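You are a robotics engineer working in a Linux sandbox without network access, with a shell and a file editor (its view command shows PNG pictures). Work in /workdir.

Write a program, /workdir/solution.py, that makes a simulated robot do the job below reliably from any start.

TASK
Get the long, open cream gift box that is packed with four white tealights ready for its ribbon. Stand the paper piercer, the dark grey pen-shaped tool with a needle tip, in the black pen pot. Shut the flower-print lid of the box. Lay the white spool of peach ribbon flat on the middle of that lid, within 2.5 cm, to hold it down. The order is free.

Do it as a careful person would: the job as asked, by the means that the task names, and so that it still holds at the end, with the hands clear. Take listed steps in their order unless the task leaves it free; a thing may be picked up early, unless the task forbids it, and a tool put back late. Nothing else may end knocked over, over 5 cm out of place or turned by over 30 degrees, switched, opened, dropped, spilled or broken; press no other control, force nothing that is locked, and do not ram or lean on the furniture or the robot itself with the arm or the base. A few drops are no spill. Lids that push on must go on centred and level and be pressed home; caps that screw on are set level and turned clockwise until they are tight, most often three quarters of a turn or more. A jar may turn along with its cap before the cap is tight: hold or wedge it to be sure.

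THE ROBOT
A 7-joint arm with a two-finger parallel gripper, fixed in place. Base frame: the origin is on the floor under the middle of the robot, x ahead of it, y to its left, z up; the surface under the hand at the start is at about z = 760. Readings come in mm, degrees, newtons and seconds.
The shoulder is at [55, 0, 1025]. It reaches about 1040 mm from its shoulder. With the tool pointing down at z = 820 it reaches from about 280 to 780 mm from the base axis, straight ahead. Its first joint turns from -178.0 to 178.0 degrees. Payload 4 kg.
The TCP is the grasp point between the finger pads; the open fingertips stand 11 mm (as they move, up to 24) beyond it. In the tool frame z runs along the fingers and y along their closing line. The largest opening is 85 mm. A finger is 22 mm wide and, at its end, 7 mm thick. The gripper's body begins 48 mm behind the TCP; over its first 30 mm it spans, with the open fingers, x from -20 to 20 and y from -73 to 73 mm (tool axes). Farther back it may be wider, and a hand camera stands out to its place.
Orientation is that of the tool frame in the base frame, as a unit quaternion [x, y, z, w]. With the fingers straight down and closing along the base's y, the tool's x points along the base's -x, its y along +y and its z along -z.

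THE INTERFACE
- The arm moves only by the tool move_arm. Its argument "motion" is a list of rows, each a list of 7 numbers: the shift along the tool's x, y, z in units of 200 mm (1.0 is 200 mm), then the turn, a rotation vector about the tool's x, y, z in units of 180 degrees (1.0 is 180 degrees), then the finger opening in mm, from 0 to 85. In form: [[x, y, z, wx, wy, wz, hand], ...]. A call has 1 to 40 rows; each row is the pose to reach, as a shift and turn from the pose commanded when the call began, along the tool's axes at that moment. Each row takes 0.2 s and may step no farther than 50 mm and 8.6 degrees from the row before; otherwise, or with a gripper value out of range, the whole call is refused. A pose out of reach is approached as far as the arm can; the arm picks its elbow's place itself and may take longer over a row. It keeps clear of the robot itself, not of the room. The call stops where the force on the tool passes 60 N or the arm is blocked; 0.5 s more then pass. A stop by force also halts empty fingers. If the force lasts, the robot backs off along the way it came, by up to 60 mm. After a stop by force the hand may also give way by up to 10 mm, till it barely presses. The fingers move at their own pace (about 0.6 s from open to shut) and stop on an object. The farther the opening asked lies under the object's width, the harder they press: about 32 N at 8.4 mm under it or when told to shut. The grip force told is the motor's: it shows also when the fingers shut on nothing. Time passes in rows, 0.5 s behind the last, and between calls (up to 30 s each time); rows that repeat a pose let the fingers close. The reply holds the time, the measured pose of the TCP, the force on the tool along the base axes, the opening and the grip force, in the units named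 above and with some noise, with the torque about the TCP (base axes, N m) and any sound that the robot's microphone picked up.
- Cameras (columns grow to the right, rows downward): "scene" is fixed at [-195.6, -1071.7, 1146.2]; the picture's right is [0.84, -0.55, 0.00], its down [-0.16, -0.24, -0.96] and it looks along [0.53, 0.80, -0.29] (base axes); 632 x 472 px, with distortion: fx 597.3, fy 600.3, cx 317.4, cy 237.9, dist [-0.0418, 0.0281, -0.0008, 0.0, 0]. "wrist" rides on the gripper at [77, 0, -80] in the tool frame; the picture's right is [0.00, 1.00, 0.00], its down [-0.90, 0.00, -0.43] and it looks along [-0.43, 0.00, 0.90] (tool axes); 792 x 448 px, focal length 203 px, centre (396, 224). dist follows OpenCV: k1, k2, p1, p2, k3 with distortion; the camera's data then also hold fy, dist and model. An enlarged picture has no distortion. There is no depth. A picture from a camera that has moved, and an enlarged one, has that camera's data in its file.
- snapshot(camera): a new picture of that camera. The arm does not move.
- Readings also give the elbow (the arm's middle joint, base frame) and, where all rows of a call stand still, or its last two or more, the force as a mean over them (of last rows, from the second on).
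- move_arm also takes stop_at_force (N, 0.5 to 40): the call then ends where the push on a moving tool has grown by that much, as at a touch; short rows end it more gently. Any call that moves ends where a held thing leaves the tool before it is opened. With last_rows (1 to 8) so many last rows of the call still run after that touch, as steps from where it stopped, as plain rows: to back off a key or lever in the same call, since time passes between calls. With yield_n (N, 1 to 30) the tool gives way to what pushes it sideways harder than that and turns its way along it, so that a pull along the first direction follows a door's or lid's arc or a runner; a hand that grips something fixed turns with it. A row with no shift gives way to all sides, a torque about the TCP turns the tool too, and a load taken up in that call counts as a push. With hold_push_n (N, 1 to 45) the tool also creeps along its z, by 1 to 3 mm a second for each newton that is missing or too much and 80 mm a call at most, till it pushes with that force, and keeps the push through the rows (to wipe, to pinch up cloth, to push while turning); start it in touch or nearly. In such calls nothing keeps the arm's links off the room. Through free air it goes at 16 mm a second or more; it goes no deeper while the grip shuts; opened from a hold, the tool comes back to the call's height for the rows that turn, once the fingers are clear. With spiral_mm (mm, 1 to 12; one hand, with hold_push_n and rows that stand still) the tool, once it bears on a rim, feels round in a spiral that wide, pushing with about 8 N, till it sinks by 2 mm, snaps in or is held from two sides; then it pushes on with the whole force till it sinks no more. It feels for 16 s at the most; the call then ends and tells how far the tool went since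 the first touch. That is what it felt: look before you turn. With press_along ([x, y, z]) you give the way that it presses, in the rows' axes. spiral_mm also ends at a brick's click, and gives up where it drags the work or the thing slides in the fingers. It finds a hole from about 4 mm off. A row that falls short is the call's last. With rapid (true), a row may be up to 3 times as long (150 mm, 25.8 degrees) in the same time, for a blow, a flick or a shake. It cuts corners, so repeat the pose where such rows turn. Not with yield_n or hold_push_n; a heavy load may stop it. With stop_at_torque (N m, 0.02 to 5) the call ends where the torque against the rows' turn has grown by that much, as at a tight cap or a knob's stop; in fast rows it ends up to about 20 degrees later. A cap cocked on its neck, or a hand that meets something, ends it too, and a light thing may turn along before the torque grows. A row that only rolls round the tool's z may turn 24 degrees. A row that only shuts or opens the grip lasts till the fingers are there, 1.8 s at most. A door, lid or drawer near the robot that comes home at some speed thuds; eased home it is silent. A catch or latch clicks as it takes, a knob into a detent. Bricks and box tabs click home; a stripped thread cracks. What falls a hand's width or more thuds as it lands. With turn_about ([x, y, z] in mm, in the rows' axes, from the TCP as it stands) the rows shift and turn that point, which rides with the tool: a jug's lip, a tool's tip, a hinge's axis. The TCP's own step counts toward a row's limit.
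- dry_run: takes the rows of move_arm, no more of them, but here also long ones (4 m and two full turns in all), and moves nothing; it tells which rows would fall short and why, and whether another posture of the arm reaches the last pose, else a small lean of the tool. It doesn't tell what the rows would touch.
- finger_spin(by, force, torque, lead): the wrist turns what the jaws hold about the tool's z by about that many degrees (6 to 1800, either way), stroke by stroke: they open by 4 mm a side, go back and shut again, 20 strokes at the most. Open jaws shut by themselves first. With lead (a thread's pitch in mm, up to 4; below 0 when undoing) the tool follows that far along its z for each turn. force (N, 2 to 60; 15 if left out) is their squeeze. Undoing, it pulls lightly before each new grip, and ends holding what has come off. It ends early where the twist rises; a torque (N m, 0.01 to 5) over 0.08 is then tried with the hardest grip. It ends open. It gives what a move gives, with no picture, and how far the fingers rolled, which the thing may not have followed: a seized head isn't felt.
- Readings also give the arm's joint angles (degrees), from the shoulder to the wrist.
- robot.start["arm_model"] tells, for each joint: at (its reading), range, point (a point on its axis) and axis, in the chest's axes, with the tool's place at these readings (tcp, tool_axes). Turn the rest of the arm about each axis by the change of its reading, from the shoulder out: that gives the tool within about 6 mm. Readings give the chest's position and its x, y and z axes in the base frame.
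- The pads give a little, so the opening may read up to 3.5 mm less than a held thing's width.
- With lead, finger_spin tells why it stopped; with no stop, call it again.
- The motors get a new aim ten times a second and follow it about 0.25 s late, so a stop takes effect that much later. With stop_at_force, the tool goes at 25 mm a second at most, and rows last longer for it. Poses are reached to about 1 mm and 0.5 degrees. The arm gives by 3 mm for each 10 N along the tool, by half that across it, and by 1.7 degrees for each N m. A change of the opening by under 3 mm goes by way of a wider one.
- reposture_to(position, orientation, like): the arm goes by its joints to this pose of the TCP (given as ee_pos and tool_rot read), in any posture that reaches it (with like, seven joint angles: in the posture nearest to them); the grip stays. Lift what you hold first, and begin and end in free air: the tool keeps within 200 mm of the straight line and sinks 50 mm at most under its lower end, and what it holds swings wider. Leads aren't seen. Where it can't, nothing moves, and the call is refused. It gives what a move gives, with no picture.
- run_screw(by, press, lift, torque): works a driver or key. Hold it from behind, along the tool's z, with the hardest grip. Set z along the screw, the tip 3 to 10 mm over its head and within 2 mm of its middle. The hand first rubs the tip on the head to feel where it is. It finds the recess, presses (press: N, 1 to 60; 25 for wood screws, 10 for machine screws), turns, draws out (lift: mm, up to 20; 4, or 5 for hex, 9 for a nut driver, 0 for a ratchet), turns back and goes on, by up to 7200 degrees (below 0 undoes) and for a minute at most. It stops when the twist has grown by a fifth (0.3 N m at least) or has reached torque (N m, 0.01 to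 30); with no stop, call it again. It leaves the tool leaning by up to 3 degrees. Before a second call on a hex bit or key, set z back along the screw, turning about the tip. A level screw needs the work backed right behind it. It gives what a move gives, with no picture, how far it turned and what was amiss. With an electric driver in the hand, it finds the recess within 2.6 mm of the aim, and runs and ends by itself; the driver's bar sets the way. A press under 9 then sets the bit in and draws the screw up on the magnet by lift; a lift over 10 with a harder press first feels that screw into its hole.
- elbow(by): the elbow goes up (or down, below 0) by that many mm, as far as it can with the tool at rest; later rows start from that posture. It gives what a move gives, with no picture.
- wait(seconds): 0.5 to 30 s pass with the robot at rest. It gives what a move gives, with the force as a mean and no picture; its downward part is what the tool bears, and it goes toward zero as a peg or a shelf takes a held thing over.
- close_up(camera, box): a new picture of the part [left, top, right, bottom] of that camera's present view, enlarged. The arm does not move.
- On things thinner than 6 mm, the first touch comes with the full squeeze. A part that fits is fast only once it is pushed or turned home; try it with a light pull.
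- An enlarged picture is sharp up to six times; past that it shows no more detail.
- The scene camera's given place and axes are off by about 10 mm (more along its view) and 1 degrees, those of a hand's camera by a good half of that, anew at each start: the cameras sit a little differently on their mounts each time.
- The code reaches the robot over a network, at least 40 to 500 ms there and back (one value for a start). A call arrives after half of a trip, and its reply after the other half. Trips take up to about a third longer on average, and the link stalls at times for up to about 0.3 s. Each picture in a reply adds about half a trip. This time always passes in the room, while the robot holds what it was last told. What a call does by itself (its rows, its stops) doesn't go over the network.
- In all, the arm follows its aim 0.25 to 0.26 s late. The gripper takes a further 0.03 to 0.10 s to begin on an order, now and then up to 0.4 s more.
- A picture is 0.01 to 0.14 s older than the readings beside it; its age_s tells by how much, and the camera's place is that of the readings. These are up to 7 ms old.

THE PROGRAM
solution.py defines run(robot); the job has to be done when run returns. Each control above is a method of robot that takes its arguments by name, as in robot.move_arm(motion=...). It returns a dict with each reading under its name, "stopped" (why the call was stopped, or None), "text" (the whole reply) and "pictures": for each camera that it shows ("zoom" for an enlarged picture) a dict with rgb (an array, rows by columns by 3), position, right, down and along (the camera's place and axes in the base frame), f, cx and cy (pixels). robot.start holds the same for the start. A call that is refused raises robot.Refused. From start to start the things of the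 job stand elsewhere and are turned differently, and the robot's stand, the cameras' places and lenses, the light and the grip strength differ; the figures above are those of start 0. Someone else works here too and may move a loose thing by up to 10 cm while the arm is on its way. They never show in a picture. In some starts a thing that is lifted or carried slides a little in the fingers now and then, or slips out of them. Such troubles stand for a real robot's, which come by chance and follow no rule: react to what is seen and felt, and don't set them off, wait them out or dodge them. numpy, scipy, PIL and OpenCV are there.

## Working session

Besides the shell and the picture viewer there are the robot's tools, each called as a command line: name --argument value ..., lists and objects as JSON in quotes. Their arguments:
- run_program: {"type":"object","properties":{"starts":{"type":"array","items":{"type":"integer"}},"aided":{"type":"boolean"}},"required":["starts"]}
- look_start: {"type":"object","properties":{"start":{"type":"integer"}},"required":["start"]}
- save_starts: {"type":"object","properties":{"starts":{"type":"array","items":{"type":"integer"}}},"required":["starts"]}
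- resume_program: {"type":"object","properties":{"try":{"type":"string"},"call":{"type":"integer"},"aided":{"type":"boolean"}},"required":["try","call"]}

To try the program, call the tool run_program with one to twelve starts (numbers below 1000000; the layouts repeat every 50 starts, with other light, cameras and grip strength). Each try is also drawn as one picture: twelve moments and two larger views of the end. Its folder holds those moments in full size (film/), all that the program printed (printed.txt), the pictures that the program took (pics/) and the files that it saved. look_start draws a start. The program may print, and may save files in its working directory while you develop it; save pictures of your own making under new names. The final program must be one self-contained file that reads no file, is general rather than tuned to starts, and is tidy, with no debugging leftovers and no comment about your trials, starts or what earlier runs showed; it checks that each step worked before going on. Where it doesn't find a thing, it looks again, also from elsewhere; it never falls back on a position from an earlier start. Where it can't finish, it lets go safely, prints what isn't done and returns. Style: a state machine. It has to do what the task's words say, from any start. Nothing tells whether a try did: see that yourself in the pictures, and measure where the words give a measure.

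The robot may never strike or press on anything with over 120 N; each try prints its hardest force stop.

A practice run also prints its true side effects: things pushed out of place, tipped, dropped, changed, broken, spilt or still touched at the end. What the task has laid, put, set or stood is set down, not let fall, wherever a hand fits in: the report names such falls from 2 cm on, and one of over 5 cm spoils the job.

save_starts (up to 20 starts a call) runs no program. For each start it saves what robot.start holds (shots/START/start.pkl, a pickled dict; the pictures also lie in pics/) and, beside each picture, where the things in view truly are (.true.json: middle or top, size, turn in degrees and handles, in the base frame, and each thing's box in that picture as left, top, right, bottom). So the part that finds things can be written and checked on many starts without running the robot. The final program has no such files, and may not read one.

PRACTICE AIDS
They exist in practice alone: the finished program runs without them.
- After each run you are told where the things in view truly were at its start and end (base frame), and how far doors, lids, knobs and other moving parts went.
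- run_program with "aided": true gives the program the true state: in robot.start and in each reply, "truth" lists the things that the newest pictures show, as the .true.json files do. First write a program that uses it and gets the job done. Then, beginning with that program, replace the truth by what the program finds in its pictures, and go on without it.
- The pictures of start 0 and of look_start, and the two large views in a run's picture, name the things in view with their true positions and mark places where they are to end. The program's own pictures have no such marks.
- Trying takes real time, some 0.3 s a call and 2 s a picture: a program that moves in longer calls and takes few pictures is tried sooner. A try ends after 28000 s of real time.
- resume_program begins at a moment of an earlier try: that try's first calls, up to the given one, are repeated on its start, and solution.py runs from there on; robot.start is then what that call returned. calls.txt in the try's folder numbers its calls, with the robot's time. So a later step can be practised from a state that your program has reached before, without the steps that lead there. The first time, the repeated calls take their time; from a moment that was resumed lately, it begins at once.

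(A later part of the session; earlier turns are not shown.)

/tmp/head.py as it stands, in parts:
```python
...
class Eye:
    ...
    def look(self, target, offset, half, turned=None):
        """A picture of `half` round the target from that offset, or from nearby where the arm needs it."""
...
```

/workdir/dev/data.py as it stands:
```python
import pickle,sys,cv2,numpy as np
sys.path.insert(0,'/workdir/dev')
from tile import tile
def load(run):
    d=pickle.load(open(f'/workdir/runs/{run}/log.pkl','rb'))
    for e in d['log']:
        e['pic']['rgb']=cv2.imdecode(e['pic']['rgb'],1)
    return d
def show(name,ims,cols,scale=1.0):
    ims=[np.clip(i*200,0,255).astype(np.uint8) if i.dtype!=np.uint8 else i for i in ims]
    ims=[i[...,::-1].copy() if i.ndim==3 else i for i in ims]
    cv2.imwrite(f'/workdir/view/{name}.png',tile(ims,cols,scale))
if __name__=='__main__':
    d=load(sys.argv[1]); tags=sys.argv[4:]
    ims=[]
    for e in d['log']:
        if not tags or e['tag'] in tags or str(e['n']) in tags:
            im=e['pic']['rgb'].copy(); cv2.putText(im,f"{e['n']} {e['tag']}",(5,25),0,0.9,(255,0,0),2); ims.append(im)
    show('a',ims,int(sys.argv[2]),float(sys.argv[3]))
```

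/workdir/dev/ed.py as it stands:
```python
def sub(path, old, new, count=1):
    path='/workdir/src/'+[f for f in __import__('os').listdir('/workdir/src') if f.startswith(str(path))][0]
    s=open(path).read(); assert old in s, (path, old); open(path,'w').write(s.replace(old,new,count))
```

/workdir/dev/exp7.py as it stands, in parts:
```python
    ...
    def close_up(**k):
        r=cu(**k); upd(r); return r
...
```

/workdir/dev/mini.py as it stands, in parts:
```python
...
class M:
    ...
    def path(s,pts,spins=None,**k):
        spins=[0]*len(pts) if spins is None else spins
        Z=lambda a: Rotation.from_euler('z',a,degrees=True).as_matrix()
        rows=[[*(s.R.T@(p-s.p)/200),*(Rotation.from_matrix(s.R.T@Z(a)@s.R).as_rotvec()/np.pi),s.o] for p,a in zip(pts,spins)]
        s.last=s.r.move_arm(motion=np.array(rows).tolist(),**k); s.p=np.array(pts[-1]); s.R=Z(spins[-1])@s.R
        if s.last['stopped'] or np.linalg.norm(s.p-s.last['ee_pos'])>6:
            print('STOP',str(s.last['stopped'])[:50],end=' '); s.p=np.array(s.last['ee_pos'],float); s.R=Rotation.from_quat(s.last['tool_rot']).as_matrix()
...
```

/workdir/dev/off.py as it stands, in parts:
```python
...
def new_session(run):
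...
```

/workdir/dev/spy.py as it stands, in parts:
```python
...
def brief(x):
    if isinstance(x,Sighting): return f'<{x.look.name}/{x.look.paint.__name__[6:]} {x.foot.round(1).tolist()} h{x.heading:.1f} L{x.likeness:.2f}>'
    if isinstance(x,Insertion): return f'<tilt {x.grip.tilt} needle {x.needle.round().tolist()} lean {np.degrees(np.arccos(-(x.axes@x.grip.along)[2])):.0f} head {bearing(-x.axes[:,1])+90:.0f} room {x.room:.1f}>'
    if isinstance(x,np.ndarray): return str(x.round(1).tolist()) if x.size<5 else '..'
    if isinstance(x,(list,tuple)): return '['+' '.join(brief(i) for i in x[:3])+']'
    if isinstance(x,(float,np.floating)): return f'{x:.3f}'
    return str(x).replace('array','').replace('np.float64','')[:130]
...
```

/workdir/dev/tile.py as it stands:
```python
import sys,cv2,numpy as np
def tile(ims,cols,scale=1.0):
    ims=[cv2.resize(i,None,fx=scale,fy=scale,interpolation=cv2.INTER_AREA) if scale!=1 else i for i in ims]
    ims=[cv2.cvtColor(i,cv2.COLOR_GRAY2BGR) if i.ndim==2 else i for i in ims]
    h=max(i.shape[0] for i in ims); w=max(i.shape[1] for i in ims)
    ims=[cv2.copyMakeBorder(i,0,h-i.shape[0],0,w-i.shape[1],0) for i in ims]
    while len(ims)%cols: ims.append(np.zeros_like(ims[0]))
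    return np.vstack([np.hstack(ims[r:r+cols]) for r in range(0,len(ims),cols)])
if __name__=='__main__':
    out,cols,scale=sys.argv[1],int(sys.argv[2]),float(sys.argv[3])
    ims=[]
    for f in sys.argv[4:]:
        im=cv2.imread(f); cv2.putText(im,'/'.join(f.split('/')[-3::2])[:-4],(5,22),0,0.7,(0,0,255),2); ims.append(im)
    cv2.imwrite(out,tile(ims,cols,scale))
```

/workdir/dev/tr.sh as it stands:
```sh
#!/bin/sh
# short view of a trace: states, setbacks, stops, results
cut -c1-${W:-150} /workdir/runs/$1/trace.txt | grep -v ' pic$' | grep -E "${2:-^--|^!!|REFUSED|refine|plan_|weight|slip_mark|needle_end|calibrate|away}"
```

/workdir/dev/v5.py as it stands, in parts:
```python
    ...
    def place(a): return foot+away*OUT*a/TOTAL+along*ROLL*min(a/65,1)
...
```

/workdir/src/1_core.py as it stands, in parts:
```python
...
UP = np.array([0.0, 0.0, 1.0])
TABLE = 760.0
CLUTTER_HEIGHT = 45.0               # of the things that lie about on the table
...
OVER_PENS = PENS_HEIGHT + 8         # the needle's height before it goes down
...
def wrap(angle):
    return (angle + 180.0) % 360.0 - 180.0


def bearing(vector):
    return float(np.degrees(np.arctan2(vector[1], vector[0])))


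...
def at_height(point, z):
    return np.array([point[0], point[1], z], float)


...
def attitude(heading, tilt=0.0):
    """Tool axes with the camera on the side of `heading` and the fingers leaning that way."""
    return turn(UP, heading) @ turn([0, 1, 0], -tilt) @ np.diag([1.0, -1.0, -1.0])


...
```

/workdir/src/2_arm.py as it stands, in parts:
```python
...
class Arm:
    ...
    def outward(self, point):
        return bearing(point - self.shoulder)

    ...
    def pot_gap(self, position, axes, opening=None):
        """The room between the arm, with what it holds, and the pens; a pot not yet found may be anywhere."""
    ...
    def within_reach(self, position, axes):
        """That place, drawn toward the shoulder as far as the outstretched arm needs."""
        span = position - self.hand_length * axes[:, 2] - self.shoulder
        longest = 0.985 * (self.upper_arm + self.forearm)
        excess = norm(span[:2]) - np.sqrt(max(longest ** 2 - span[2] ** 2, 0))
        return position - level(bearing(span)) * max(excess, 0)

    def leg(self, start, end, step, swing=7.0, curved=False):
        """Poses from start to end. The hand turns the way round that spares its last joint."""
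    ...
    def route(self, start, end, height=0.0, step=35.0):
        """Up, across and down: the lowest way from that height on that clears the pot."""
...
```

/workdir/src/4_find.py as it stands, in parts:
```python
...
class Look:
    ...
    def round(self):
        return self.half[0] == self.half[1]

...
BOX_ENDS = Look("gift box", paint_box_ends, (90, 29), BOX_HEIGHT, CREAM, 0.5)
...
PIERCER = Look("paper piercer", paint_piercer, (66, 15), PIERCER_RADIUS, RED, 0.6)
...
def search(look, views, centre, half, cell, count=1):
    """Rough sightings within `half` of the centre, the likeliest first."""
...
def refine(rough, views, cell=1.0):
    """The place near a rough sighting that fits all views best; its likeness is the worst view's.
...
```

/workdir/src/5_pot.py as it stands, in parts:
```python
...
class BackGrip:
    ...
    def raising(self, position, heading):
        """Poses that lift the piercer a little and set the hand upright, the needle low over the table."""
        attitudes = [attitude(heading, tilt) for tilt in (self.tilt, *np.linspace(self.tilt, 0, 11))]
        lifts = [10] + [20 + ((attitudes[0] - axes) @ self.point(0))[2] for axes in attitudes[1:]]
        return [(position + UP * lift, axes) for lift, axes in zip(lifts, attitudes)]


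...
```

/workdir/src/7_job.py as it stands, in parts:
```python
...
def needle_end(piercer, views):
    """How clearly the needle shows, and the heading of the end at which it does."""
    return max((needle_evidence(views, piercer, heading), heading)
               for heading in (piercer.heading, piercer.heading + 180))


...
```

View /workdir/view/b.png

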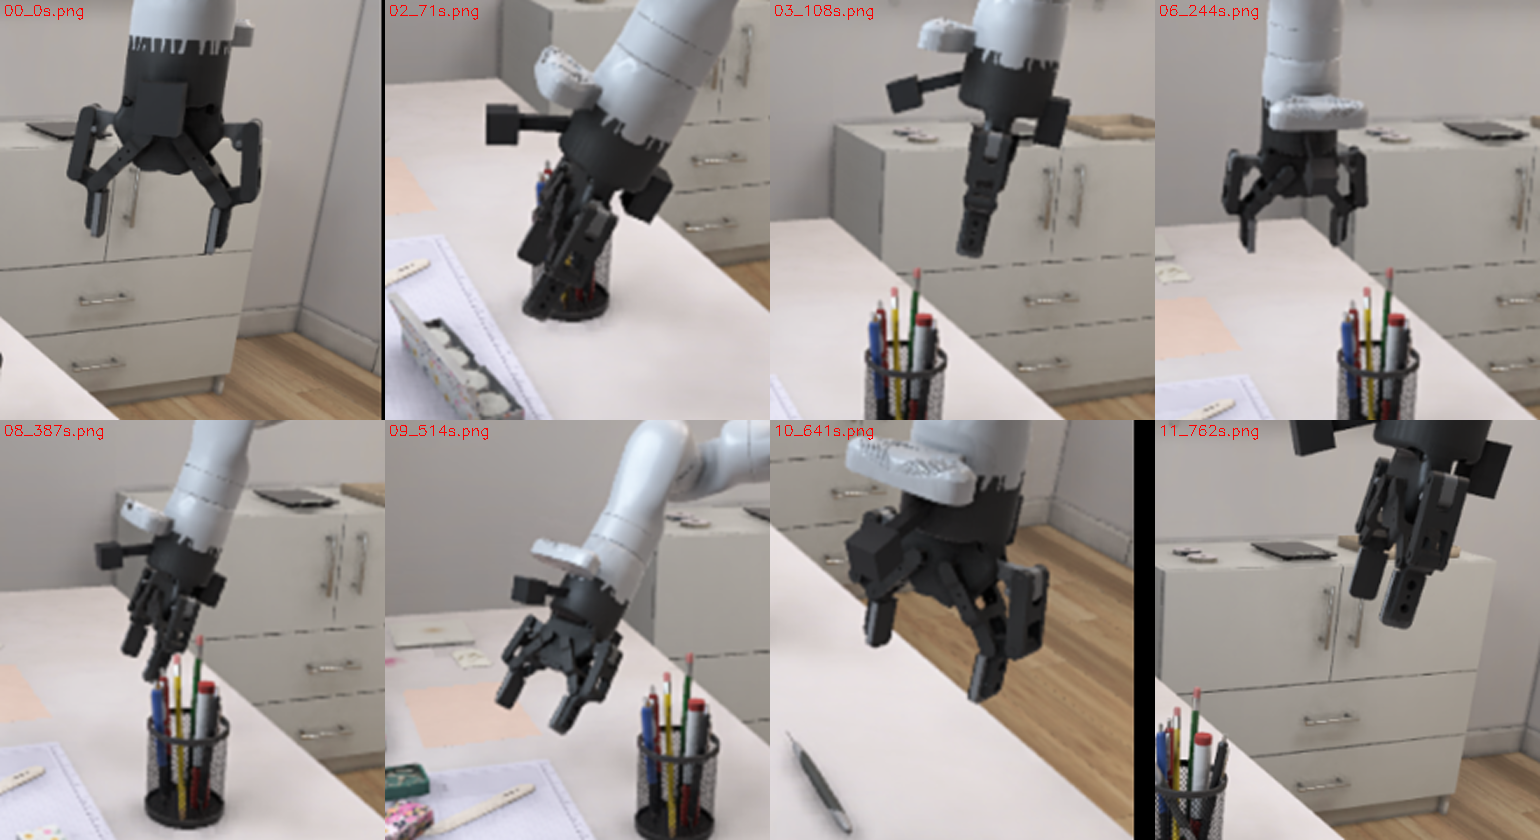

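```bash
cd /workdir && cat > /tmp/g1.py <<'E'
import sys; sys.path.insert(0,'/workdir/dev')
from off import *
d,arm,eye,views=new_session('037_start25')
arm.pot=np.array([188.,-580,760])
P={e['n']:(np.array(e['ee_pos']),Rotation.from_quat(e['tool_rot']).as_matrix()) for e in d['log']}
top=np.array([231,-570,935.])
def show_route(a,b):
    poses=arm.route(P[a],P[b],TABLE+95)
    print(a,b,len(poses))
    for p,ax in [P[a]]+poses:
        loc=(top-p)@ax
        print('   ',p.round(),'head %.0f tilt %.0f'%(bearing(ax[:,1])+90,np.degrees(np.arcsin(ax[2,0]))),'gap %.0f'%arm.pot_gap(p,ax),'pencil in tool',loc.round())
show_route(24,26); show_route(26,28); show_route(28,30); show_route(38,40); show_route(40,42); show_route(42,44)
E
OMP_NUM_THREADS=1 python /tmp/g1.py
```

```text
24 26 18
    [ 203. -522.  992.] head 239 tilt -4 gap 27 pencil in tool [ 30. -49.  54.]
    [ 203. -522. 1021.] head 239 tilt -4 gap 56 pencil in tool [ 32. -49.  84.]
    [ 214. -525. 1021.] head 243 tilt -2 gap 59 pencil in tool [ 35. -36.  85.]
    [ 226. -527. 1021.] head 248 tilt 1 gap 58 pencil in tool [ 37. -21.  86.]
    [ 238. -530. 1021.] head 253 tilt 3 gap 56 pencil in tool [36. -6. 88.]
    [ 250. -532. 1021.] head 257 tilt 5 gap 55 pencil in tool [33.  9. 89.]
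    [ 262. -534. 1021.] head 262 tilt 8 gap 55 pencil in tool [29. 25. 91.]
    [ 274. -535. 1021.] head 266 tilt 10 gap 55 pencil in tool [22. 40. 91.]
    [ 286. -536. 1021.] head -89 tilt 12 gap 56 pencil in tool [14. 56. 91.]
    [ 299. -537. 1021.] head -84 tilt 14 gap 58 pencil in tool [ 3. 70. 90.]
    [ 311. -538. 1021.] head -80 tilt 17 gap 62 pencil in tool [-9. 85. 87.]
    [ 324. -539. 1021.] head -75 tilt 19 gap 67 pencil in tool [-22.  98.  83.]
    [ 337. -539. 1021.] head -70 tilt 21 gap 74 pencil in tool [-37. 110.  78.]
    [ 350. -538. 1021.] head -66 tilt 24 gap 83 pencil in tool [-53. 121.  71.]
    [ 363. -538. 1021.] head -61 tilt 26 gap 93 pencil in tool [-70. 131.  62.]
    [ 363. -538.  986.] head -61 tilt 26 gap 74 pencil in tool [-54. 131.  30.]
    [ 363. -538.  951.] head -61 tilt 26 gap 64 pencil in tool [-39. 131.  -1.]
    [ 363. -538.  916.] head -61 tilt 26 gap 53 pencil in tool [-24. 131. -33.]
    [ 363. -538.  881.] head -61 tilt 26 gap 51 pencil in tool [ -8. 131. -64.]
26 28 3
    [ 363. -538.  881.] head -61 tilt 26 gap 51 pencil in tool [ -8. 131. -64.]
    [ 378. -543.  887.] head -60 tilt 20 gap 66 pencil in tool [-31. 141. -63.]
    [ 394. -548.  892.] head -59 tilt 14 gap 82 pencil in tool [-52. 151. -58.]
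    [ 410. -552.  898.] head -58 tilt 8 gap 101 pencil in tool [-74. 162. -48.]
28 30 3
    [ 410. -552.  898.] head -58 tilt 8 gap 101 pencil in tool [-74. 162. -48.]
    [ 391. -564.  897.] head -60 tilt 8 gap 80 pencil in tool [-68. 141. -48.]
    [ 370. -576.  897.] head -62 tilt 8 gap 60 pencil in tool [-64. 121. -48.]
    [ 350. -586.  897.] head -64 tilt 8 gap 40 pencil in tool [-60. 100. -48.]
38 40 4
    [ 338. -516.  873.] head -62 tilt 26 gap 38 pencil in tool [ 26. 120. -56.]
    [ 350. -520.  877.] head -62 tilt 22 gap 46 pencil in tool [ 10. 128. -59.]
    [ 361. -523.  880.] head -61 tilt 17 gap 55 pencil in tool [ -5. 136. -59.]
    [ 373. -527.  884.] head -60 tilt 13 gap 66 pencil in tool [-21. 145. -57.]
    [ 385. -530.  888.] head -60 tilt 8 gap 78 pencil in tool [-37. 153. -53.]
40 42 5
    [ 385. -530.  888.] head -60 tilt 8 gap 78 pencil in tool [-37. 153. -53.]
    [ 377. -534.  889.] head -65 tilt 7 gap 69 pencil in tool [-24. 147. -49.]
    [ 369. -538.  891.] head -70 tilt 6 gap 60 pencil in tool [-13. 140. -45.]
    [ 361. -542.  893.] head -75 tilt 4 gap 52 pencil in tool [ -3. 132. -42.]
    [ 353. -546.  895.] head -81 tilt 3 gap 43 pencil in tool [  6. 124. -40.]
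    [ 344. -550.  897.] head -86 tilt 2 gap 35 pencil in tool [ 14. 114. -38.]
42 44 16
    [ 344. -550.  897.] head -86 tilt 2 gap 35 pencil in tool [ 14. 114. -38.]
    [ 344. -550.  932.] head -86 tilt 2 gap 41 pencil in tool [ 13. 114.  -3.]
    [ 344. -550.  967.] head -86 tilt 2 gap 45 pencil in tool [ 11. 114.  32.]
    [ 344. -550. 1002.] head -86 tilt 2 gap 63 pencil in tool [ 10. 115.  67.]
    [ 324. -549. 1002.] head -80 tilt 3 gap 49 pencil in tool [ 2. 95. 67.]
    [ 303. -548. 1002.] head -75 tilt 4 gap 40 pencil in tool [-2. 76. 67.]
    [ 283. -545. 1002.] head -69 tilt 5 gap 35 pencil in tool [-2. 58. 67.]
    [ 264. -543. 1002.] head -63 tilt 6 gap 35 pencil in tool [ 3. 42. 68.]
    [ 245. -539. 1002.] head -57 tilt 7 gap 35 pencil in tool [11. 28. 69.]
    [ 226. -535. 1002.] head -52 tilt 8 gap 35 pencil in tool [21. 18. 71.]
    [ 207. -530. 1002.] head -46 tilt 9 gap 35 pencil in tool [34. 11. 73.]
    [ 189. -525. 1002.] head -40 tilt 10 gap 35 pencil in tool [49.  7. 77.]
    [ 172. -519. 1002.] head -35 tilt 11 gap 35 pencil in tool [64.  8. 81.]
    [ 154. -512. 1002.] head -29 tilt 12 gap 37 pencil in tool [79. 14. 85.]
    [ 138. -505. 1002.] head -23 tilt 13 gap 41 pencil in tool [93. 23. 90.]
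    [ 122. -497. 1002.] head -18 tilt 14 gap 48 pencil in tool [106.  36.  96.]
    [ 122. -497.  997.] head -18 tilt 14 gap 44 pencil in tool [107.  36.  91.]
```

```bash
cd /workdir && cat > solution.py <<'E'
def run(robot):
    r=robot.snapshot(camera='scene')
    print(robot.start.get('ee_pos'),robot.start.get('tool_rot'),robot.start.get('elbow'))
    for t in r.get('truth',[]):
        if 'pencil' in t['name']: print(t['name'],t.get('centre'))
    robot.close_up(camera='scene',box=[250,100,490,280])
E
```

```text
(no output)
```

resume_program --try "037_start25" --call 34 --aided true

```text
start 25: the program ran to its end; ended at 91 s after 2 calls; force stops 0; side effects: gift box lid is still touched; picture: runs/038_start25/film.png
truly, at the start (base frame, mm): paper piercer middle [401.0, -706.0, 770.0], turned -109.0 degrees; pen pot top [188.0, -580.0, 764.0], turned -48.0 degrees; flowered gift box lid middle [396.0, -618.0, 806.0], turned to 110.0 degrees (shut 0.0, open 135.0); peach ribbon spool middle [502.0, -658.0, 771.0], turned -135.0 degrees; pen middle [198.0, -553.0, 835.0], turned -112.0 degrees; pencil middle [219.0, -573.0, 849.0], turned -167.0 degrees; marker pen middle [179.0, -566.0, 831.0], turned 59.0 degrees; pencil middle [157.0, -587.0, 849.0], turned 14.0 degrees; pen middle [206.0, -601.0, 835.0], turned 134.0 degrees; pen middle [181.0, -607.0, 835.0], turned 72.0 degrees; pen pot middle [188.0, -580.0, 809.0], turned -48.0 degrees; tealight middle [406.0, -556.0, 773.0], turned -135.0 degrees; tealight middle [385.0, -587.0, 773.0], turned -68.0 degrees; flowered gift box middle [374.0, -603.0, 774.0], turned -124.0 degrees; tealight middle [364.0, -619.0, 773.0], turned -1.0 degrees; tealight middle [342.0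, -650.0, 773.0], turned 66.0 degrees
truly, at the end (base frame, mm): paper piercer middle [401.0, -706.0, 770.0], turned -109.0 degrees; pen pot top [188.0, -580.0, 764.0], turned -48.0 degrees; flowered gift box lid middle [372.0, -602.0, 784.0], turned to -0.0 degrees (shut 0.0, open 135.0); peach ribbon spool middle [502.0, -658.0, 771.0], turned -135.0 degrees; flowered gift box middle [374.0, -603.0, 774.0], turned -124.0 degrees; grid pad middle [369.0, -720.0, 762.0], turned -135.0 degrees; ribbon middle [501.0, -656.0, 771.0], its own corners [[490.0, -625.0, 776.0], [490.0, -625.0, 767.0], [466.0, -664.0, 767.0], [465.0, -664.0, 776.0]], 14% lying open; pencil middle [219.0, -573.0, 849.0], turned -167.0 degrees; pen middle [206.0, -601.0, 835.0], turned 134.0 degrees; pen middle [198.0, -553.0, 835.0], turned -112.0 degrees; pen pot middle [188.0, -580.0, 809.0], turned -48.0 degrees; pen middle [181.0, -607.0, 835.0], turned 72.0 degrees; marker pen middle [179.0, -566.0, 831.0], turned 59.0 degrees; bone folder middle [264.0, -767.0, 768.0], turned 167.0 degrees; finished gift middle [392.0, -805.0, 782.0], turned -177.0 degrees; pencil middle [157.0, -587.0, 849.0], turned 14.0 degrees
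truly, parts that move: flowered gift box lid turns from 0 (shut) to 135 (open) degrees: 110 at the start, -0 to 110 on the way, -0 at the end
[372.6, -602.1, 810.2] [0.951, -0.297, 0.083, 0.026] [265.6, -294.3, 1246.4]
pencil [219.0, -573.0, 849.0]
```

resume_program --try "037_start25" --call 41 --aided true

```text
start 25: the program ran to its end; ended at 101 s after 2 calls; force stops 0; side effects: none; picture: runs/039_start25/film.png
truly, at the start (base frame, mm): paper piercer middle [401.0, -706.0, 770.0], turned -109.0 degrees; pen pot top [188.0, -580.0, 764.0], turned -48.0 degrees; flowered gift box lid middle [396.0, -618.0, 806.0], turned to 110.0 degrees (shut 0.0, open 135.0); peach ribbon spool middle [502.0, -658.0, 771.0], turned -135.0 degrees; pen middle [198.0, -553.0, 835.0], turned -112.0 degrees; pencil middle [219.0, -573.0, 849.0], turned -167.0 degrees; marker pen middle [179.0, -566.0, 831.0], turned 59.0 degrees; pencil middle [157.0, -587.0, 849.0], turned 14.0 degrees; pen middle [206.0, -601.0, 835.0], turned 134.0 degrees; pen middle [181.0, -607.0, 835.0], turned 72.0 degrees; pen pot middle [188.0, -580.0, 809.0], turned -48.0 degrees; tealight middle [406.0, -556.0, 773.0], turned -135.0 degrees; tealight middle [385.0, -587.0, 773.0], turned -68.0 degrees; flowered gift box middle [374.0, -603.0, 774.0], turned -124.0 degrees; tealight middle [364.0, -619.0, 773.0], turned -1.0 degrees; tealight middle [342.0, -650.0, 773.0], turned 66.0 degrees
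truly, at the end (base frame, mm): paper piercer middle [401.0, -706.0, 770.0], turned -109.0 degrees; pen pot top [188.0, -580.0, 764.0], turned -48.0 degrees; flowered gift box lid middle [372.0, -602.0, 784.0], turned to -0.0 degrees (shut 0.0, open 135.0); peach ribbon spool middle [502.0, -658.0, 771.0], turned -135.0 degrees; pencil middle [219.0, -573.0, 849.0], turned -167.0 degrees; flowered gift box middle [374.0, -603.0, 774.0], turned -124.0 degrees; pen middle [206.0, -601.0, 835.0], turned 134.0 degrees; pen middle [198.0, -553.0, 835.0], turned -112.0 degrees; marker pen middle [179.0, -566.0, 831.0], turned 59.0 degrees; pen middle [181.0, -607.0, 835.0], turned 72.0 degrees; pen pot middle [188.0, -580.0, 809.0], turned -48.0 degrees; pencil middle [157.0, -587.0, 849.0], turned 14.0 degrees; grid pad middle [369.0, -720.0, 762.0], turned -135.0 degrees; ribbon middle [501.0, -656.0, 771.0], its own corners [[490.0, -625.0, 776.0], [490.0, -625.0, 767.0], [466.0, -664.0, 767.0], [465.0, -664.0, 776.0]], 14% lying open; bone folder middle [264.0, -767.0, 768.0], turned 167.0 degrees; finished gift middle [392.0, -805.0, 782.0], turned -177.0 degrees
truly, parts that move: flowered gift box lid turns from 0 (shut) to 135 (open) degrees: 110 at the start, -0 to 110 on the way, -0 at the end
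[344.1, -549.7, 896.8] [0.731, -0.682, 0.013, 0.011] [298.0, -237.4, 1276.7]
pencil [219.0, -573.0, 849.0]
pencil [157.0, -587.0, 849.0]
```

```bash
cd /workdir && cat dev/ed.py && python - <<'E'
import sys; sys.path.insert(0,'dev')
from ed import sub
sub(2,'''    def route(self, start, end, height=0.0, step=35.0):
        """Up, across and down: the lowest way from that height on that clears the pot."""
        wanted = min(60.0, self.pot_gap(*start) - 3, self.pot_gap(*end) - 3)
        lowest = max(height, min(start[0][2], end[0][2]))
        for z in np.arange(lowest, max(lowest, TABLE + 380) + 1, 35):
            over_start, over_end = ((self.within_reach(at_height(p, max(p[2], z)), a), a)
                                    for p, a in (start, end))
            poses = self.leg(over_start, over_end, step, curved=True)
            if over_start[0][2] > start[0][2]:
                poses = self.leg(start, over_start, step) + poses
            if over_end[0][2] > end[0][2]:
                poses += self.leg(over_end, end, step)
            if min(self.pot_gap(*pose) for pose in poses) >= wanted:
                break
        return poses
''','''    def route(self, start, end, height=0.0, step=35.0, least_gap=25.0):
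        """Up, across and down: the lowest way from that height on that clears the pot."""
        wanted = np.clip(min(self.pot_gap(*start), self.pot_gap(*end)) - 3, least_gap, 60)
        lowest = max(height, min(start[0][2], end[0][2]))
        for z in np.arange(lowest, max(lowest, TABLE + 380) + 1, 35):
            over_start, over_end = ((self.within_reach(at_height(p, max(p[2], z)), a), a)
                                    for p, a in (start, end))
            poses = self.leg(over_start, over_end, step, curved=True)
            if min(self.pot_gap(*pose) for pose in [over_start, *poses]) >= wanted:
                break
        if over_start[0][2] > start[0][2]:
            poses = self.leg(start, over_start, step) + poses
        if over_end[0][2] > end[0][2]:
            poses += self.leg(over_end, end, step)
        return poses
''')
sub(1,'''HAND_SPHERES = np.array([(0, 45, -50, 32), (0, -45, -50, 32), (0, 0, -70, 40), (77, 0, -95, 28),
                         (0, 0, -125, 58), (45, 0, -150, 48), (0, 0, -200, 50), (0, 0, -255, 52),
                         (0, 0, -310, 58)], float)''','''HAND_SPHERES = np.array([(0, 45, -50, 32), (0, -45, -50, 32), (0, 0, -70, 40), (77, 0, -95, 28),
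                         (-40, 0, -102, 28), (0, 0, -125, 58), (45, 0, -150, 48), (0, 0, -200, 50),
                         (0, 0, -255, 52), (0, 0, -310, 58)], float)''')
sub(5,'''        return self.position + UP * (TABLE + OVER_PENS - self.needle[2]), self.axes
''','''        return self.position + UP * (TABLE + OVER_PENS - self.needle[2]), self.axes

    def approach(self, arm, start):
        return arm.route(start, self.hover, step=25, least_gap=0)
''')
sub(6,'for pose in arm.route(raising[-1], insertion.hover))','for pose in insertion.approach(arm, raising[-1]))')
sub(7,'arm.route(raising[-1], self.insertion.hover, step=25))','self.insertion.approach(arm, raising[-1]))')
E
sh dev/tr.sh 037_start26 | cut -c1-120 | head -120
```

```text
def sub(path, old, new, count=1):
    path='/workdir/src/'+[f for f in __import__('os').listdir('/workdir/src') if f.startswith(str(path))][0]
    s=open(path).read(); assert old in s, (path, old); open(path,'w').write(s.replace(old,new,count))
-- survey 
      calibrate True 0.7s
      refine <paper pad/pad [367.9, -648.9, 760.0] h45.0 L0.75> 0.1s
      refine <pen pot/pot_rim [96.2, -583.1, 762.2] h0.0 L0.58> 0.0s
-- shut_lid 
      refine <gift box/open_box [372.5, -531.6, 764.4] h55.7 L0.73> 0.2s
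      refine <gift box/shut_box [427.4, -591.4, 766.0] h90.2 L0.41> 0.2s
      calibrate True 0.5s
      refine <gift box/open_box [373.0, -531.7, 761.8] h55.7 L0.71> 0.2s
-- check_lid 
      refine <gift box/open_box [415.9, -571.8, 765.4] h167.8 L0.21> 0.1s
      refine <gift box/shut_box [373.0, -532.1, 760.5] h55.8 L0.69> 0.2s
-- measure_pot 
      refine <pen pot/pot_rim [96.0, -583.0, 758.0] h0.0 L0.58> 0.0s
      refine <pen pot/pot_rim [95.7, -583.2, 758.5] h0.0 L0.35> 0.1s
      plan_insertions [<tilt 60 needle [84.0, -583.0, 801.0] lean 3 head 180 room 7.0> <tilt 60 needle [87.0, -583.0, 80
-- find_piercer 
      refine <paper piercer/piercer [458.4, -590.1, 764.4] h97.1 L0.57> 0.1s
      refine <paper piercer/piercer [479.4, -548.3, 766.4] h30.0 L0.54> 0.1s
      refine <paper piercer/piercer [592.2, -711.1, 763.7] h45.6 L0.73> 0.1s
      needle_end [0.015 45.570] 0.0s
      refine <paper piercer/piercer [656.6, -162.9, 759.0] h45.7 L0.53> 0.1s
      refine <paper piercer/piercer [395.8, -645.8, 759.9] h71.6 L0.84> 0.1s
      needle_end [0.026 71.571] 0.0s
      refine <paper piercer/piercer [457.8, -584.8, 765.8] h89.6 L0.58> 0.1s
!! SETBACK the paper piercer was not found
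-- recover 
-- measure_pot 
-- find_piercer 
      refine <paper piercer/piercer [698.9, -121.6, 756.2] h45.1 L0.44> 0.1s
      refine <paper piercer/piercer [394.9, -646.2, 759.8] h71.2 L0.82> 0.1s
      needle_end [-0.003 251.234] 0.0s
      refine <paper piercer/piercer [479.5, -548.3, 766.6] h29.5 L0.55> 0.1s
      refine <paper piercer/piercer [298.5, -844.9, 773.8] h172.3 L0.37> 0.1s
      refine <paper piercer/piercer [305.9, -849.3, 770.9] h-7.9 L0.45> 0.1s
      refine <paper piercer/piercer [659.6, -160.1, 759.5] h45.5 L0.52> 0.1s
!! SETBACK the paper piercer was not found
-- recover 
-- measure_pot 
-- find_piercer 
      refine <paper piercer/piercer [-160.6, -332.5, 764.5] h47.1 L0.05> 0.1s
      refine <paper piercer/piercer [458.1, -588.2, 764.3] h93.8 L0.57> 0.1s
      refine <paper piercer/piercer [665.6, -641.2, 760.3] h44.2 L0.73> 0.1s
      needle_end [0.016 224.211] 0.0s
      refine <paper piercer/piercer [297.7, -845.0, 773.4] h170.8 L0.38> 0.1s
      refine <paper piercer/piercer [298.2, -846.7, 772.3] h169.5 L0.49> 0.1s
      refine <paper piercer/piercer [667.5, -153.3, 756.0] h45.6 L0.47> 0.1s
!! SETBACK the paper piercer was not found
-- recover 
-- measure_pot 
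-- find_piercer 
      refine <paper piercer/piercer [395.8, -646.1, 759.2] h71.6 L0.85> 0.1s
      needle_end [0.030 71.597] 0.0s
-- shift_piercer 
      plan_top_grip [[394.0, -651.5, 790.5] ..] 0.1s
      plan_staging <paper piercer/piercer [321.3, -318.0, 760.0] h210.0 L0.00> 0.9s
      refine <paper piercer/piercer [395.8, -645.7, 765.0] h72.2 L0.93> 0.0s
!! SETBACK what was held slipped out
-- recover 
-- measure_pot 
-- find_piercer 
      refine <paper piercer/piercer [335.3, -363.6, 757.0] h5.6 L0.84> 0.1s
      needle_end [0.020 185.647] 0.0s
      refine <paper piercer/piercer [335.5, -364.5, 758.5] h5.4 L0.88> 0.1s
      needle_end [0.081 185.403] 0.0s
-- shift_piercer 
      plan_top_grip [[332.6, -364.8, 784.4] ..] 0.1s
      plan_staging <paper piercer/piercer [321.3, -318.0, 760.0] h210.0 L0.00> 0.8s
      refine <paper piercer/piercer [381.1, -376.8, 760.0] h174.6 L0.25> 0.0s
!! SETBACK the paper piercer is no longer where it was
-- recover 
-- measure_pot 
-- find_piercer 
      refine <paper piercer/piercer [397.6, -416.0, 756.8] h43.2 L0.49> 0.1s
      refine <paper piercer/piercer [396.8, -314.6, 757.5] h5.7 L0.88> 0.1s
      needle_end [0.078 185.690] 0.0s
-- shift_piercer 
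      plan_top_grip [[393.9, -314.9, 784.4] ..] 0.1s
      plan_staging <paper piercer/piercer [321.3, -318.0, 760.0] h210.0 L0.00> 0.7s
      refine <paper piercer/piercer [401.0, -315.0, 760.0] h185.6 L0.91> 0.0s
-- find_piercer 
      refine <paper piercer/piercer [320.7, -315.4, 756.4] h29.8 L0.86> 0.1s
      needle_end [0.136 209.845] 0.0s
-- take_piercer 
      refine <paper piercer/piercer [320.9, -317.0, 760.0] h209.4 L0.94> 0.0s
      slip_mark 52 0.0s
      slip_mark 50 0.0s
!! SETBACK the arm did not get to its aim
-- recover 
-- measure_pot 
-- find_piercer 
      refine <paper piercer/piercer [319.6, -313.9, 758.1] h30.6 L0.87> 0.1s
      needle_end [0.176 210.551] 0.0s
-- take_piercer 
      refine <paper piercer/piercer [319.1, -315.7, 760.0] h209.9 L0.94> 0.0s
      slip_mark 51 0.0s
      slip_mark 46 0.0s
!! SETBACK the arm did not get to its aim
-- recover 
-- measure_pot 
-- find_piercer 
      refine <paper piercer/piercer [297.3, -440.8, 756.1] h87.8 L0.90> 0.1s
      needle_end [0.063 267.793] 0.0s
-- shift_piercer 
      plan_top_grip [[297.4, -437.9, 784.4] ..] 0.1s
      plan_staging <paper piercer/piercer [237.3, -374.0, 760.0] h210.0 L0.00> 0.7s
      refine <paper piercer/piercer [297.6, -442.6, 760.0] h267.8 L0.95> 0.0s
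!! SETBACK what was held slipped out
-- recover 
-- measure_pot 
-- find_piercer 
      refine <paper piercer/piercer [251.0, -398.5, 756.3] h42.2 L0.85> 0.1s
      needle_end [0.161 222.237] 0.0s
-- shift_piercer 
      plan_top_grip [[253.2, -396.6, 784.4] ..] 0.1s
      plan_staging <paper piercer/piercer [237.3, -374.0, 760.0] h210.0 L0.00> 0.6s
      refine <paper piercer/piercer [252.1, -399.9, 760.0] h221.9 L0.92> 0.0s
-- find_piercer 
      refine <paper piercer/piercer [236.7, -372.2, 756.5] h30.6 L0.88> 0.1s
      needle_end [0.150 210.605] 0.0s
```

```bash
cd /workdir && grep -n -B9 -A8 'did not get to its aim' runs/037_start26/trace.txt | cut -c1-190; tail -n +1 /tmp/t9.py | head -50
```

```text
424-290 move 7 t 586.0 [362.9, -289.9, 791.6] F [-0.1, 0.2, 0.0] w 24.3 [18, 90, 77, 82, -26, 80, -99] 
425-291 move 7 t 587.9 [363.2, -290.9, 781.5] F [-0.3, -0.7, 1.8] w 24.3 [18, 90, 76, 82, -27, 80, -99] stopped in row 6: the force on the tool changed by as much a
426-292 move 3 t 589.3 [363.3, -290.9, 781.7] F [1.1, -0.6, 1.3] w 10.6 [18, 90, 76, 82, -27, 80, -99] 
427-293 pic
428-      slip_mark 52 0.0s
429-294 move 12 t 593.3 [361.2, -290.1, 902.2] F [-0.4, 0.5, 0.6] w 10.6 [2, 42, 74, 106, -44, 67, -63] 
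430-295 pic
431-      slip_mark 50 0.0s
432-296 move 35 t 599.7 [213.6, -508.5, 1077.2] F [0.0, 0.0, -0.2] w 10.6 [-65, 47, 17, 32, -4, 117, 29] 
433:!! SETBACK the arm did not get to its aim
434--- recover 
435-297 move 26 t 606.3 [363.6, -289.8, 828.0] F [-0.8, -0.5, -0.3] w 10.6 [10, 70, 50, 83, 3, 76, -121] 
436-298 move 13 t 609.7 [362.9, -291.2, 781.8] F [0.1, -0.6, 0.2] w 10.6 [9, 75, 48, 82, 0, 74, -123] stopped in row 13: the force on the tool changed by as much 
437-299 move 3 t 611.1 [362.9, -291.2, 781.8] F [0.6, -0.1, 0.5] w 24.0 [9, 75, 48, 82, 0, 74, -123] 
438-300 move 8 t 613.3 [362.2, -292.5, 831.4] F [-0.1, -0.4, 0.5] w 24.0 [10, 70, 51, 83, 3, 76, -120] 
439-301 move 26 t 619.1 [385.0, -312.3, 1069.2] F [0.7, -0.3, -0.1] w 85.5 [-14, 14, 38, 90, -10, 70, 10] 
440-302 repo 0 t 621.5 [384.0, -312.3, 1070.2] F [0.3, -0.9, 0.3] w 85.5 [-42, 12, 2, 89, -1, 69, 1] 
441--- measure_pot 
--
456-311 move 7 t 638.8 [362.1, -289.5, 791.3] F [-0.8, 1.2, 0.2] w 24.2 [8, 73, 46, 83, 3, 73, -125] 
457-312 move 7 t 640.7 [361.9, -289.6, 781.6] F [0.8, -0.8, 0.8] w 24.2 [8, 74, 46, 83, 2, 73, -125] stopped in row 7: the force on the tool changed by as much a
458-313 move 3 t 642.1 [361.9, -289.5, 781.8] F [0.3, -0.4, 0.3] w 10.2 [8, 74, 46, 83, 2, 73, -125] 
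459-314 pic
460-      slip_mark 51 0.0s
461-315 move 12 t 646.3 [362.4, -288.7, 901.3] F [0.0, 0.1, -1.0] w 10.2 [-18, 26, 35, 106, -19, 53, -87] 
462-316 pic
463-      slip_mark 46 0.0s
464-317 move 34 t 652.2 [216.2, -505.8, 1077.9] F [-0.7, -0.1, 0.1] w 10.2 [-66, 47, 13, 32, -1, 117, 28] 
465:!! SETBACK the arm did not get to its aim
466--- recover 
467-318 move 26 t 656.2 [322.6, -379.9, 928.1] F [1.2, 0.4, 0.1] w 0.0 [-9, 26, 40, 111, 15, 37, -76] stopped in row 17: the held thing left the tool; the command
468-319 move 3 t 657.6 [321.1, -381.3, 928.8] F [0.0, -1.2, 0.1] w 23.7 [-9, 26, 40, 111, 15, 37, -76] 
469-320 move 8 t 659.9 [321.8, -381.6, 979.4] F [0.9, -0.4, 0.5] w 23.7 [-7, 21, 41, 106, 16, 46, -74] 
470-321 move 11 t 662.7 [314.4, -370.9, 1070.3] F [0.5, 0.1, 0.5] w 85.2 [-35, 12, 27, 90, -7, 69, 7] 
471-322 repo 0 t 664.6 [315.0, -370.3, 1069.8] F [-0.5, 0.3, 0.1] w 85.2 [-54, 12, 2, 89, -1, 69, 1] 
472--- measure_pot 
473--- find_piercer 
import sys,time,json,glob; sys.path.insert(0,'/workdir/dev')
from off import *
def true_start(s,name):
    for f in glob.glob(f'/workdir/shots/{s}/pics/*.true.json'):
        for t in json.load(open(f))['things']:
            if t['name']==name: return t
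def mk(halo_w,dark=0.38,nan=(23,40),ends=0.7):
    def paint(along,across):
        a=abs(along)
        radius=np.interp(a,[0,40,51,55.5],[5,5,4,2])
        outside=np.hypot(np.maximum(a-55.5,0),np.maximum(abs(across)-radius,0))
        barrel=np.select([a<nan[0],a<nan[1]],[dark,np.nan],ends)
        halo=np.interp(a,[30,55.5],[0.56,0.68])
        return np.select([outside==0,outside<halo_w],[barrel,0.92-(0.92-halo)*np.exp(-outside/6)],np.nan)
    return paint
V={'0':PIERCER,'a':Look('p',mk(14),(70,20),5,GREY,.7),'b':Look('p',mk(9),(66,15),5,GREY,.7),'c':Look('p',mk(9),(66,15),5,RED,.7),'d':Look('p',mk(14),(70,20),5,RED,.7)}
if __name__=='__main__':
  for run in ('033_start13','033_start5','033_start7','033_start9','022_start2','022_start23','022_start8','021_start0','021_start3','021_start4','018_start1'):
    d,arm,eye,views=new_session(run); t=true_start(run.split('start')[1],'paper piercer')
    true=Sighting(PIERCER,np.array(t['centre'])+level(t['yaw'])*11-UP*5,t['yaw']); vs=views('find_piercer')[:3]
    r=search(PIERCER,vs,at_height(true.foot,763),40,2.0)[0]; print(run,'%.2f'%r.likeness,end=' ')
    for k,l in V.items():
        s=refine(replace(r,look=l),vs); print('|',k,'%5.1f %4.1f'%tuple(true.offsets(s.foot)[:2]),'%.2f'%s.likeness,end=' ')
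    print()
  d,arm,eye,views=new_session('033_start13'); N=[e['n'] for e in d['log'] if e['tag']=='find_piercer']
  for i in range(3,15,3):
    vs=views(*N[i:i+3]); r=search(PIERCER,vs,np.array([430,-215,763.]),60,2.0)[0]; ref=refine(r,vs); print(N[i],'%.2f'%r.likeness,end=' ')
    for k,l in V.items():
        s=refine(replace(r,look=l),vs); print('|',k,'%5.1f %4.1f'%tuple(ref.offsets(s.foot)[:2]),'%.2f'%s.likeness,end=' ')
    print()
```

```bash
cd /workdir && python - <<'E'
import sys; sys.path.insert(0,'dev')
from ed import sub
sub(5,'''    def approach(self, arm, start):
        return arm.route(start, self.hover, step=25, least_gap=0)
''','''    def approach(self, arm, start):
        """Poses that turn the hand while it is low and upright, and then take it level over the pens."""
        position, axes = self.hover
        heading = facing(axes) + arm.outward(start[0]) - arm.outward(position)
        turned = start[0] + UP * (CLUTTER_HEIGHT - 10), attitude(heading)
        return (arm.route(start, turned, turned[0][2], step=25)
                + arm.route(turned, self.hover, position[2], step=25, least_gap=-3))
''')
sub(1,'''def ring(centre, radius):''','''def facing(axes):
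    """The heading of an attitude."""
    return bearing(axes[:, 1]) + 90


def ring(centre, radius):''')
sub(2,'''        spin = (wrap(bearing(a1[:, 1]) + 90 - out1) - wrap(bearing(a0[:, 1]) + 90 - out0)
                + wrap(out1 - out0))
''','''        spin = wrap(facing(a1) - out1) - wrap(facing(a0) - out0) + wrap(out1 - out0)
''')
sub(6,"heading, options = bearing(arm.axes[:, 1]) + 90, []","heading, options = facing(arm.axes), []")
sub(4,'''                found = max((refine(search(look, views, place, 40, 2.0)[0], views) for look in looks),
                            key=lambda sighting: sighting.likeness - sighting.look.enough)
''','''                found = max((best_fit(look, views, place, 40) for look in looks),
                            key=lambda sighting: sighting.likeness - sighting.look.enough)
''')
sub(4,'''def needle_evidence(''','''def best_fit(look, views, centre, half):
    return max((refine(rough, views) for rough in search(look, views, centre, half, 2.0, 3)),
               key=lambda sighting: sighting.likeness)


def needle_evidence(''')
sub(7,"stray = refine(search(PIERCER, views, self.arm.pot, 110, 2.0)[0], views)","stray = best_fit(PIERCER, views, self.arm.pot, 110)")
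sub(7,"box = refine(search(BOX_ENDS, views, self.box.foot, 45, 2.0)[0], views)","box = best_fit(BOX_ENDS, views, self.box.foot, 45)")
E
sed -i "s/head {bearing(-x.axes\[:,1\])+90:.0f}/head {facing(x.axes):.0f}/" dev/spy.py
cat > /tmp/p1.py <<'E'
import sys,glob,os; sys.path.insert(0,'/workdir/dev')
from off import *
runs=sorted(os.path.basename(os.path.dirname(f)) for f in glob.glob('/workdir/runs/*/log.pkl'))
runs=[r for r in runs if r[:3] in sys.argv[1].split(',')]
for run in runs:
    try: d,arm,eye,views=new_session(run)
    except Exception as e: continue
    L=[e for e in d['log']]
    out=[]
    i=0
    while i<len(L)-2:
        tri=L[i:i+3]
        if all(e['tag'] in('find_piercer','check_pot','check_lid','find_spool','check_spool') and e['tag']==tri[0]['tag'] and e['pic']['position'][2]<1130 for e in tri):
            vs=views(*[e['n'] for e in tri]); i+=3
            c=np.mean([v.place+v.axes[:,2]*(765-v.place[2])/v.axes[2,2] for v in vs],axis=0)
            fs=[refine(r,vs) for r in search(PIERCER,vs,at_height(c,763),60,2.0,3)]
            fs=[f for f in fs if f.likeness>0.62]
            out+=['%s%d(%d,%d,%d) %.2f/%.3f'%(tri[0]['tag'][0]+tri[0]['tag'].split('_')[1][:2],tri[0]['n'],*f.foot,f.likeness,needle_end(f,vs)[0]) for f in fs if f.likeness<0.86]
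        else: i+=1
    print(run,'; '.join(out),flush=True)
E
ls runs | cut -c1-3 | uniq -c | tail -22 | tr '\n' ' '
(OMP_NUM_THREADS=1 timeout 550 python /tmp/p1.py 021,022,033,035 > /tmp/p1a.txt 2>&1 &) ; OMP_NUM_THREADS=1 timeout 550 python /tmp/p1.py 036,037 > /tmp/p1b.txt 2>&1; sleep 5; cat /tmp/p1a.txt /tmp/p1b.txt
```

```text
      2 018       1 019       1 020       4 021       6 022       4 023       3 024       4 025       3 026       4 027       4 028       4 029       1 030       1 031       1 032       4 033       1 034       1 035       6 036       6 037       1 038       1 039 021_start0 cli38(376,-485,773) 0.64/0.031; fpi60(472,-618,761) 0.83/0.081; fsp141(428,-470,771) 0.66/0.000; csp163(386,-470,774) 0.66/0.004
021_start3 fsp107(786,34,773) 0.67/0.001; csp129(606,-58,772) 0.63/-0.005
021_start4 cli38(339,-451,773) 0.65/0.007; fpi147(341,-447,768) 0.72/0.004; fpi155(342,-447,770) 0.69/0.013; fpi161(566,-680,749) 0.66/0.015; fpi179(636,-611,748) 0.71/0.014; fpi191(607,-638,751) 0.63/0.035; fpi201(341,-447,768) 0.70/-0.015; fpi209(342,-447,769) 0.69/0.007; fpi235(635,-612,748) 0.72/0.015; fpi241(606,-639,750) 0.64/0.031; fpi257(341,-447,769) 0.70/-0.006; fpi265(341,-447,769) 0.70/0.018; fpi271(564,-679,752) 0.63/0.031; fpi293(606,-642,748) 0.66/0.027; fpi305(636,-611,748) 0.70/0.019; fpi315(341,-447,769) 0.70/-0.007; fpi323(342,-447,769) 0.69/-0.001; fpi351(608,-638,750) 0.63/0.029; fpi363(636,-611,748) 0.70/0.013; fpi373(341,-447,769) 0.70/-0.008; fpi381(342,-447,769) 0.70/0.002; fpi409(632,-615,748) 0.70/0.024; fpi421(636,-610,749) 0.69/0.022; fpi431(341,-447,769) 0.69/0.004; fpi439(342,-447,770) 0.69/0.011; fpi467(580,-665,751) 0.62/0.038; fpi473(635,-611,749) 0.71/0.021; fpi489(341,-447,768) 0.70/-0.015; fpi497(342,-447,769) 0.70/0.018; fpi525(608,-638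,750) 0.63/0.030; fpi531(635,-612,749) 0.71/0.016; fpi547(341,-447,769) 0.70/0.005; fpi555(340,-448,768) 0.70/-0.002; fpi583(563,-682,751) 0.64/0.029; fpi595(636,-610,749) 0.69/0.019; fpi605(341,-447,769) 0.70/-0.015; fpi613(341,-447,769) 0.70/0.011; fpi641(628,-618,750) 0.70/0.020; fpi653(636,-611,748) 0.69/0.010; fpi663(342,-447,768) 0.70/-0.008; fpi671(342,-447,769) 0.69/0.008; fpi677(605,-641,750) 0.62/0.026; fpi711(636,-612,748) 0.70/0.015; fpi721(342,-446,770) 0.70/-0.011; fpi729(341,-447,770) 0.70/0.015; fpi769(634,-611,749) 0.70/0.011; fpi779(341,-447,770) 0.70/-0.009; fpi787(342,-447,769) 0.70/-0.001; fpi815(606,-639,750) 0.63/0.036; fpi827(635,-611,748) 0.70/0.017; fpi837(341,-447,768) 0.70/-0.006; fpi845(341,-447,769) 0.70/0.005; fpi873(604,-643,749) 0.64/0.033; fpi879(634,-612,749) 0.70/0.012; fpi895(341,-448,769) 0.70/-0.025; fpi903(341,-447,770) 0.69/0.014; fpi931(563,-682,750) 0.64/0.028; fpi943(635,-611,748) 0.69/0.006; fpi953(341,-447,769) 0.71/-0.007; fpi961(342,-447,769) 0.70/-0.010; fpi989(608,-641,746) 0.62/0.024; fpi1001(636,-611,748) 0.69/0.012; fsp1015(385,-477,768) 0.67/0.011
021_start5 fpi60(341,-528,774) 0.62/0.000
022_start13 cli38(302,-505,777) 0.67/-0.003; fpi60(344,-535,777) 0.67/0.000; fpi75(390,-231,757) 0.86/0.206; fpi75(390,-231,757) 0.86/0.208; fpi92(406,-215,758) 0.86/0.161; fpi92(406,-215,758) 0.85/0.160; fsp212(577,-458,770) 0.66/0.000; fsp220(570,-465,766) 0.65/-0.000; fsp238(570,-465,767) 0.65/-0.000; fsp252(577,-459,771) 0.67/0.001; fsp260(570,-465,768) 0.65/-0.000; fsp287(115,-888,755) 0.79/0.000; fsp296(570,-465,767) 0.65/-0.000; fsp310(577,-459,770) 0.67/-0.000; fsp318(571,-465,766) 0.66/-0.000; fsp346(570,-465,768) 0.65/-0.000; fsp360(577,-459,770) 0.66/0.000; fsp368(570,-465,768) 0.65/0.000; fsp390(570,-465,768) 0.65/-0.000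; fsp404(576,-459,771) 0.67/-0.000; fsp412(570,-465,767) 0.65/0.000; fsp434(570,-465,767) 0.65/0.000; fsp448(576,-461,767) 0.63/0.001; fsp462(570,-465,767) 0.65/-0.000; fsp484(573,-461,768) 0.67/0.000; fsp498(576,-459,769) 0.67/0.001; fsp506(573,-461,770) 0.67/-0.000; fsp534(570,-466,767) 0.64/-0.000; fsp548(575,-461,767) 0.63/0.000; fsp556(574,-461,769) 0.67/-0.000; fsp584(569,-466,768) 0.65/0.000; fsp598(576,-458,773) 0.66/0.000; fsp606(573,-461,769) 0.67/-0.000; fsp634(573,-461,769) 0.67/-0.000
036_start13 cli38(302,-504,777) 0.67/-0.001; fpi60(353,-520,776) 0.63/0.000; fpi75(373,-249,757) 0.85/0.202; fpi75(373,-249,757) 0.84/0.203; fsp107(386,-432,767) 0.62/0.003; fsp165(558,-465,775) 0.64/0.004; fsp349(547,-471,775) 0.62/-0.000
036_start17 fsp107(347,-585,775) 0.64/-0.002
036_start18 cli38(558,-70,777) 0.64/0.004; fpi119(519,-317,762) 0.83/0.084; fsp166(735,36,776) 0.66/-0.000; fsp166(606,-67,773) 0.67/0.013; csp188(556,-57,775) 0.65/-0.001
036_start19 cli38(556,-75,773) 0.64/0.032; fpi72(685,-177,759) 0.84/0.259; fsp136(734,33,769) 0.67/0.000; fsp136(609,-65,772) 0.64/0.010
036_start21 cli38(608,-125,774) 0.66/0.017; fsp159(807,-26,769) 0.63/-0.000; csp181(605,-108,771) 0.66/-0.000
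036_start22 fpi60(791,-197,769) 0.62/-0.001; fpi60(716,-230,763) 0.86/0.165; fsp110(807,-76,770) 0.71/0.000; csp132(605,-157,774) 0.65/0.002
037_start13 cli38(302,-505,775) 0.68/-0.001; fpi60(443,-600,765) 0.84/0.112; fpi60(353,-520,774) 0.64/0.000; fpi144(385,-428,775) 0.65/0.000; fpi162(496,-265,757) 0.77/0.152; fsp310(387,-433,768) 0.63/0.000
037_start18 cli38(558,-69,775) 0.65/0.021; fsp107(736,36,774) 0.66/-0.000; fsp107(606,-66,772) 0.66/0.003; csp129(556,-57,776) 0.65/-0.000
037_start21 cli38(608,-125,773) 0.66/0.030; fpi76(472,-153,754) 0.84/0.107; fpi76(472,-153,754) 0.84/0.105; fsp111(785,-13,770) 0.66/0.000; csp133(605,-106,771) 0.64/-0.000
037_start24 cli38(559,-175,775) 0.62/0.001; fpi66(733,-61,771) 0.70/0.000; fsp120(735,-64,773) 0.68/-0.000; fsp120(606,-155,769) 0.64/0.000
037_start25 cli38(373,-559,774) 0.62/0.002; fpi66(396,-717,761) 0.85/0.020; fpi90(461,-648,765) 0.63/0.000; fpi90(396,-718,761) 0.85/0.024; fpi118(396,-717,761) 0.85/0.019; fpi156(396,-718,759) 0.85/0.028; fpi156(461,-649,764) 0.62/0.000; fpi232(396,-718,760) 0.85/0.025; fpi264(396,-717,760) 0.85/0.017; csp333(386,-541,772) 0.64/0.004
037_start26 cli38(372,-486,773) 0.63/0.004; fpi66(417,-513,772) 0.62/0.008; fpi72(615,-688,762) 0.64/0.028; fpi100(395,-645,759) 0.84/0.022; fpi122(394,-646,759) 0.82/-0.003; fpi128(416,-515,774) 0.63/-0.004; fpi224(395,-646,759) 0.85/0.032; fpi240(335,-363,757) 0.84/0.029; fpi240(335,-363,757) 0.84/0.023; fpi340(251,-398,756) 0.85/0.166; fpi340(251,-398,756) 0.85/0.167; fsp433(417,-514,772) 0.64/0.000; csp455(384,-470,774) 0.65/0.003
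```

```bash
cd /workdir && OMP_NUM_THREADS=1 python dev/data.py 022_start13 3 0.6 287 289 291 && cp view/a.png view/c.png && OMP_NUM_THREADS=1 python dev/data.py 037_start26 3 0.6 122 124 126 && python dev/tile.py view/b.png 1 1 view/c.png view/a.png
```

```text
(no output)
```

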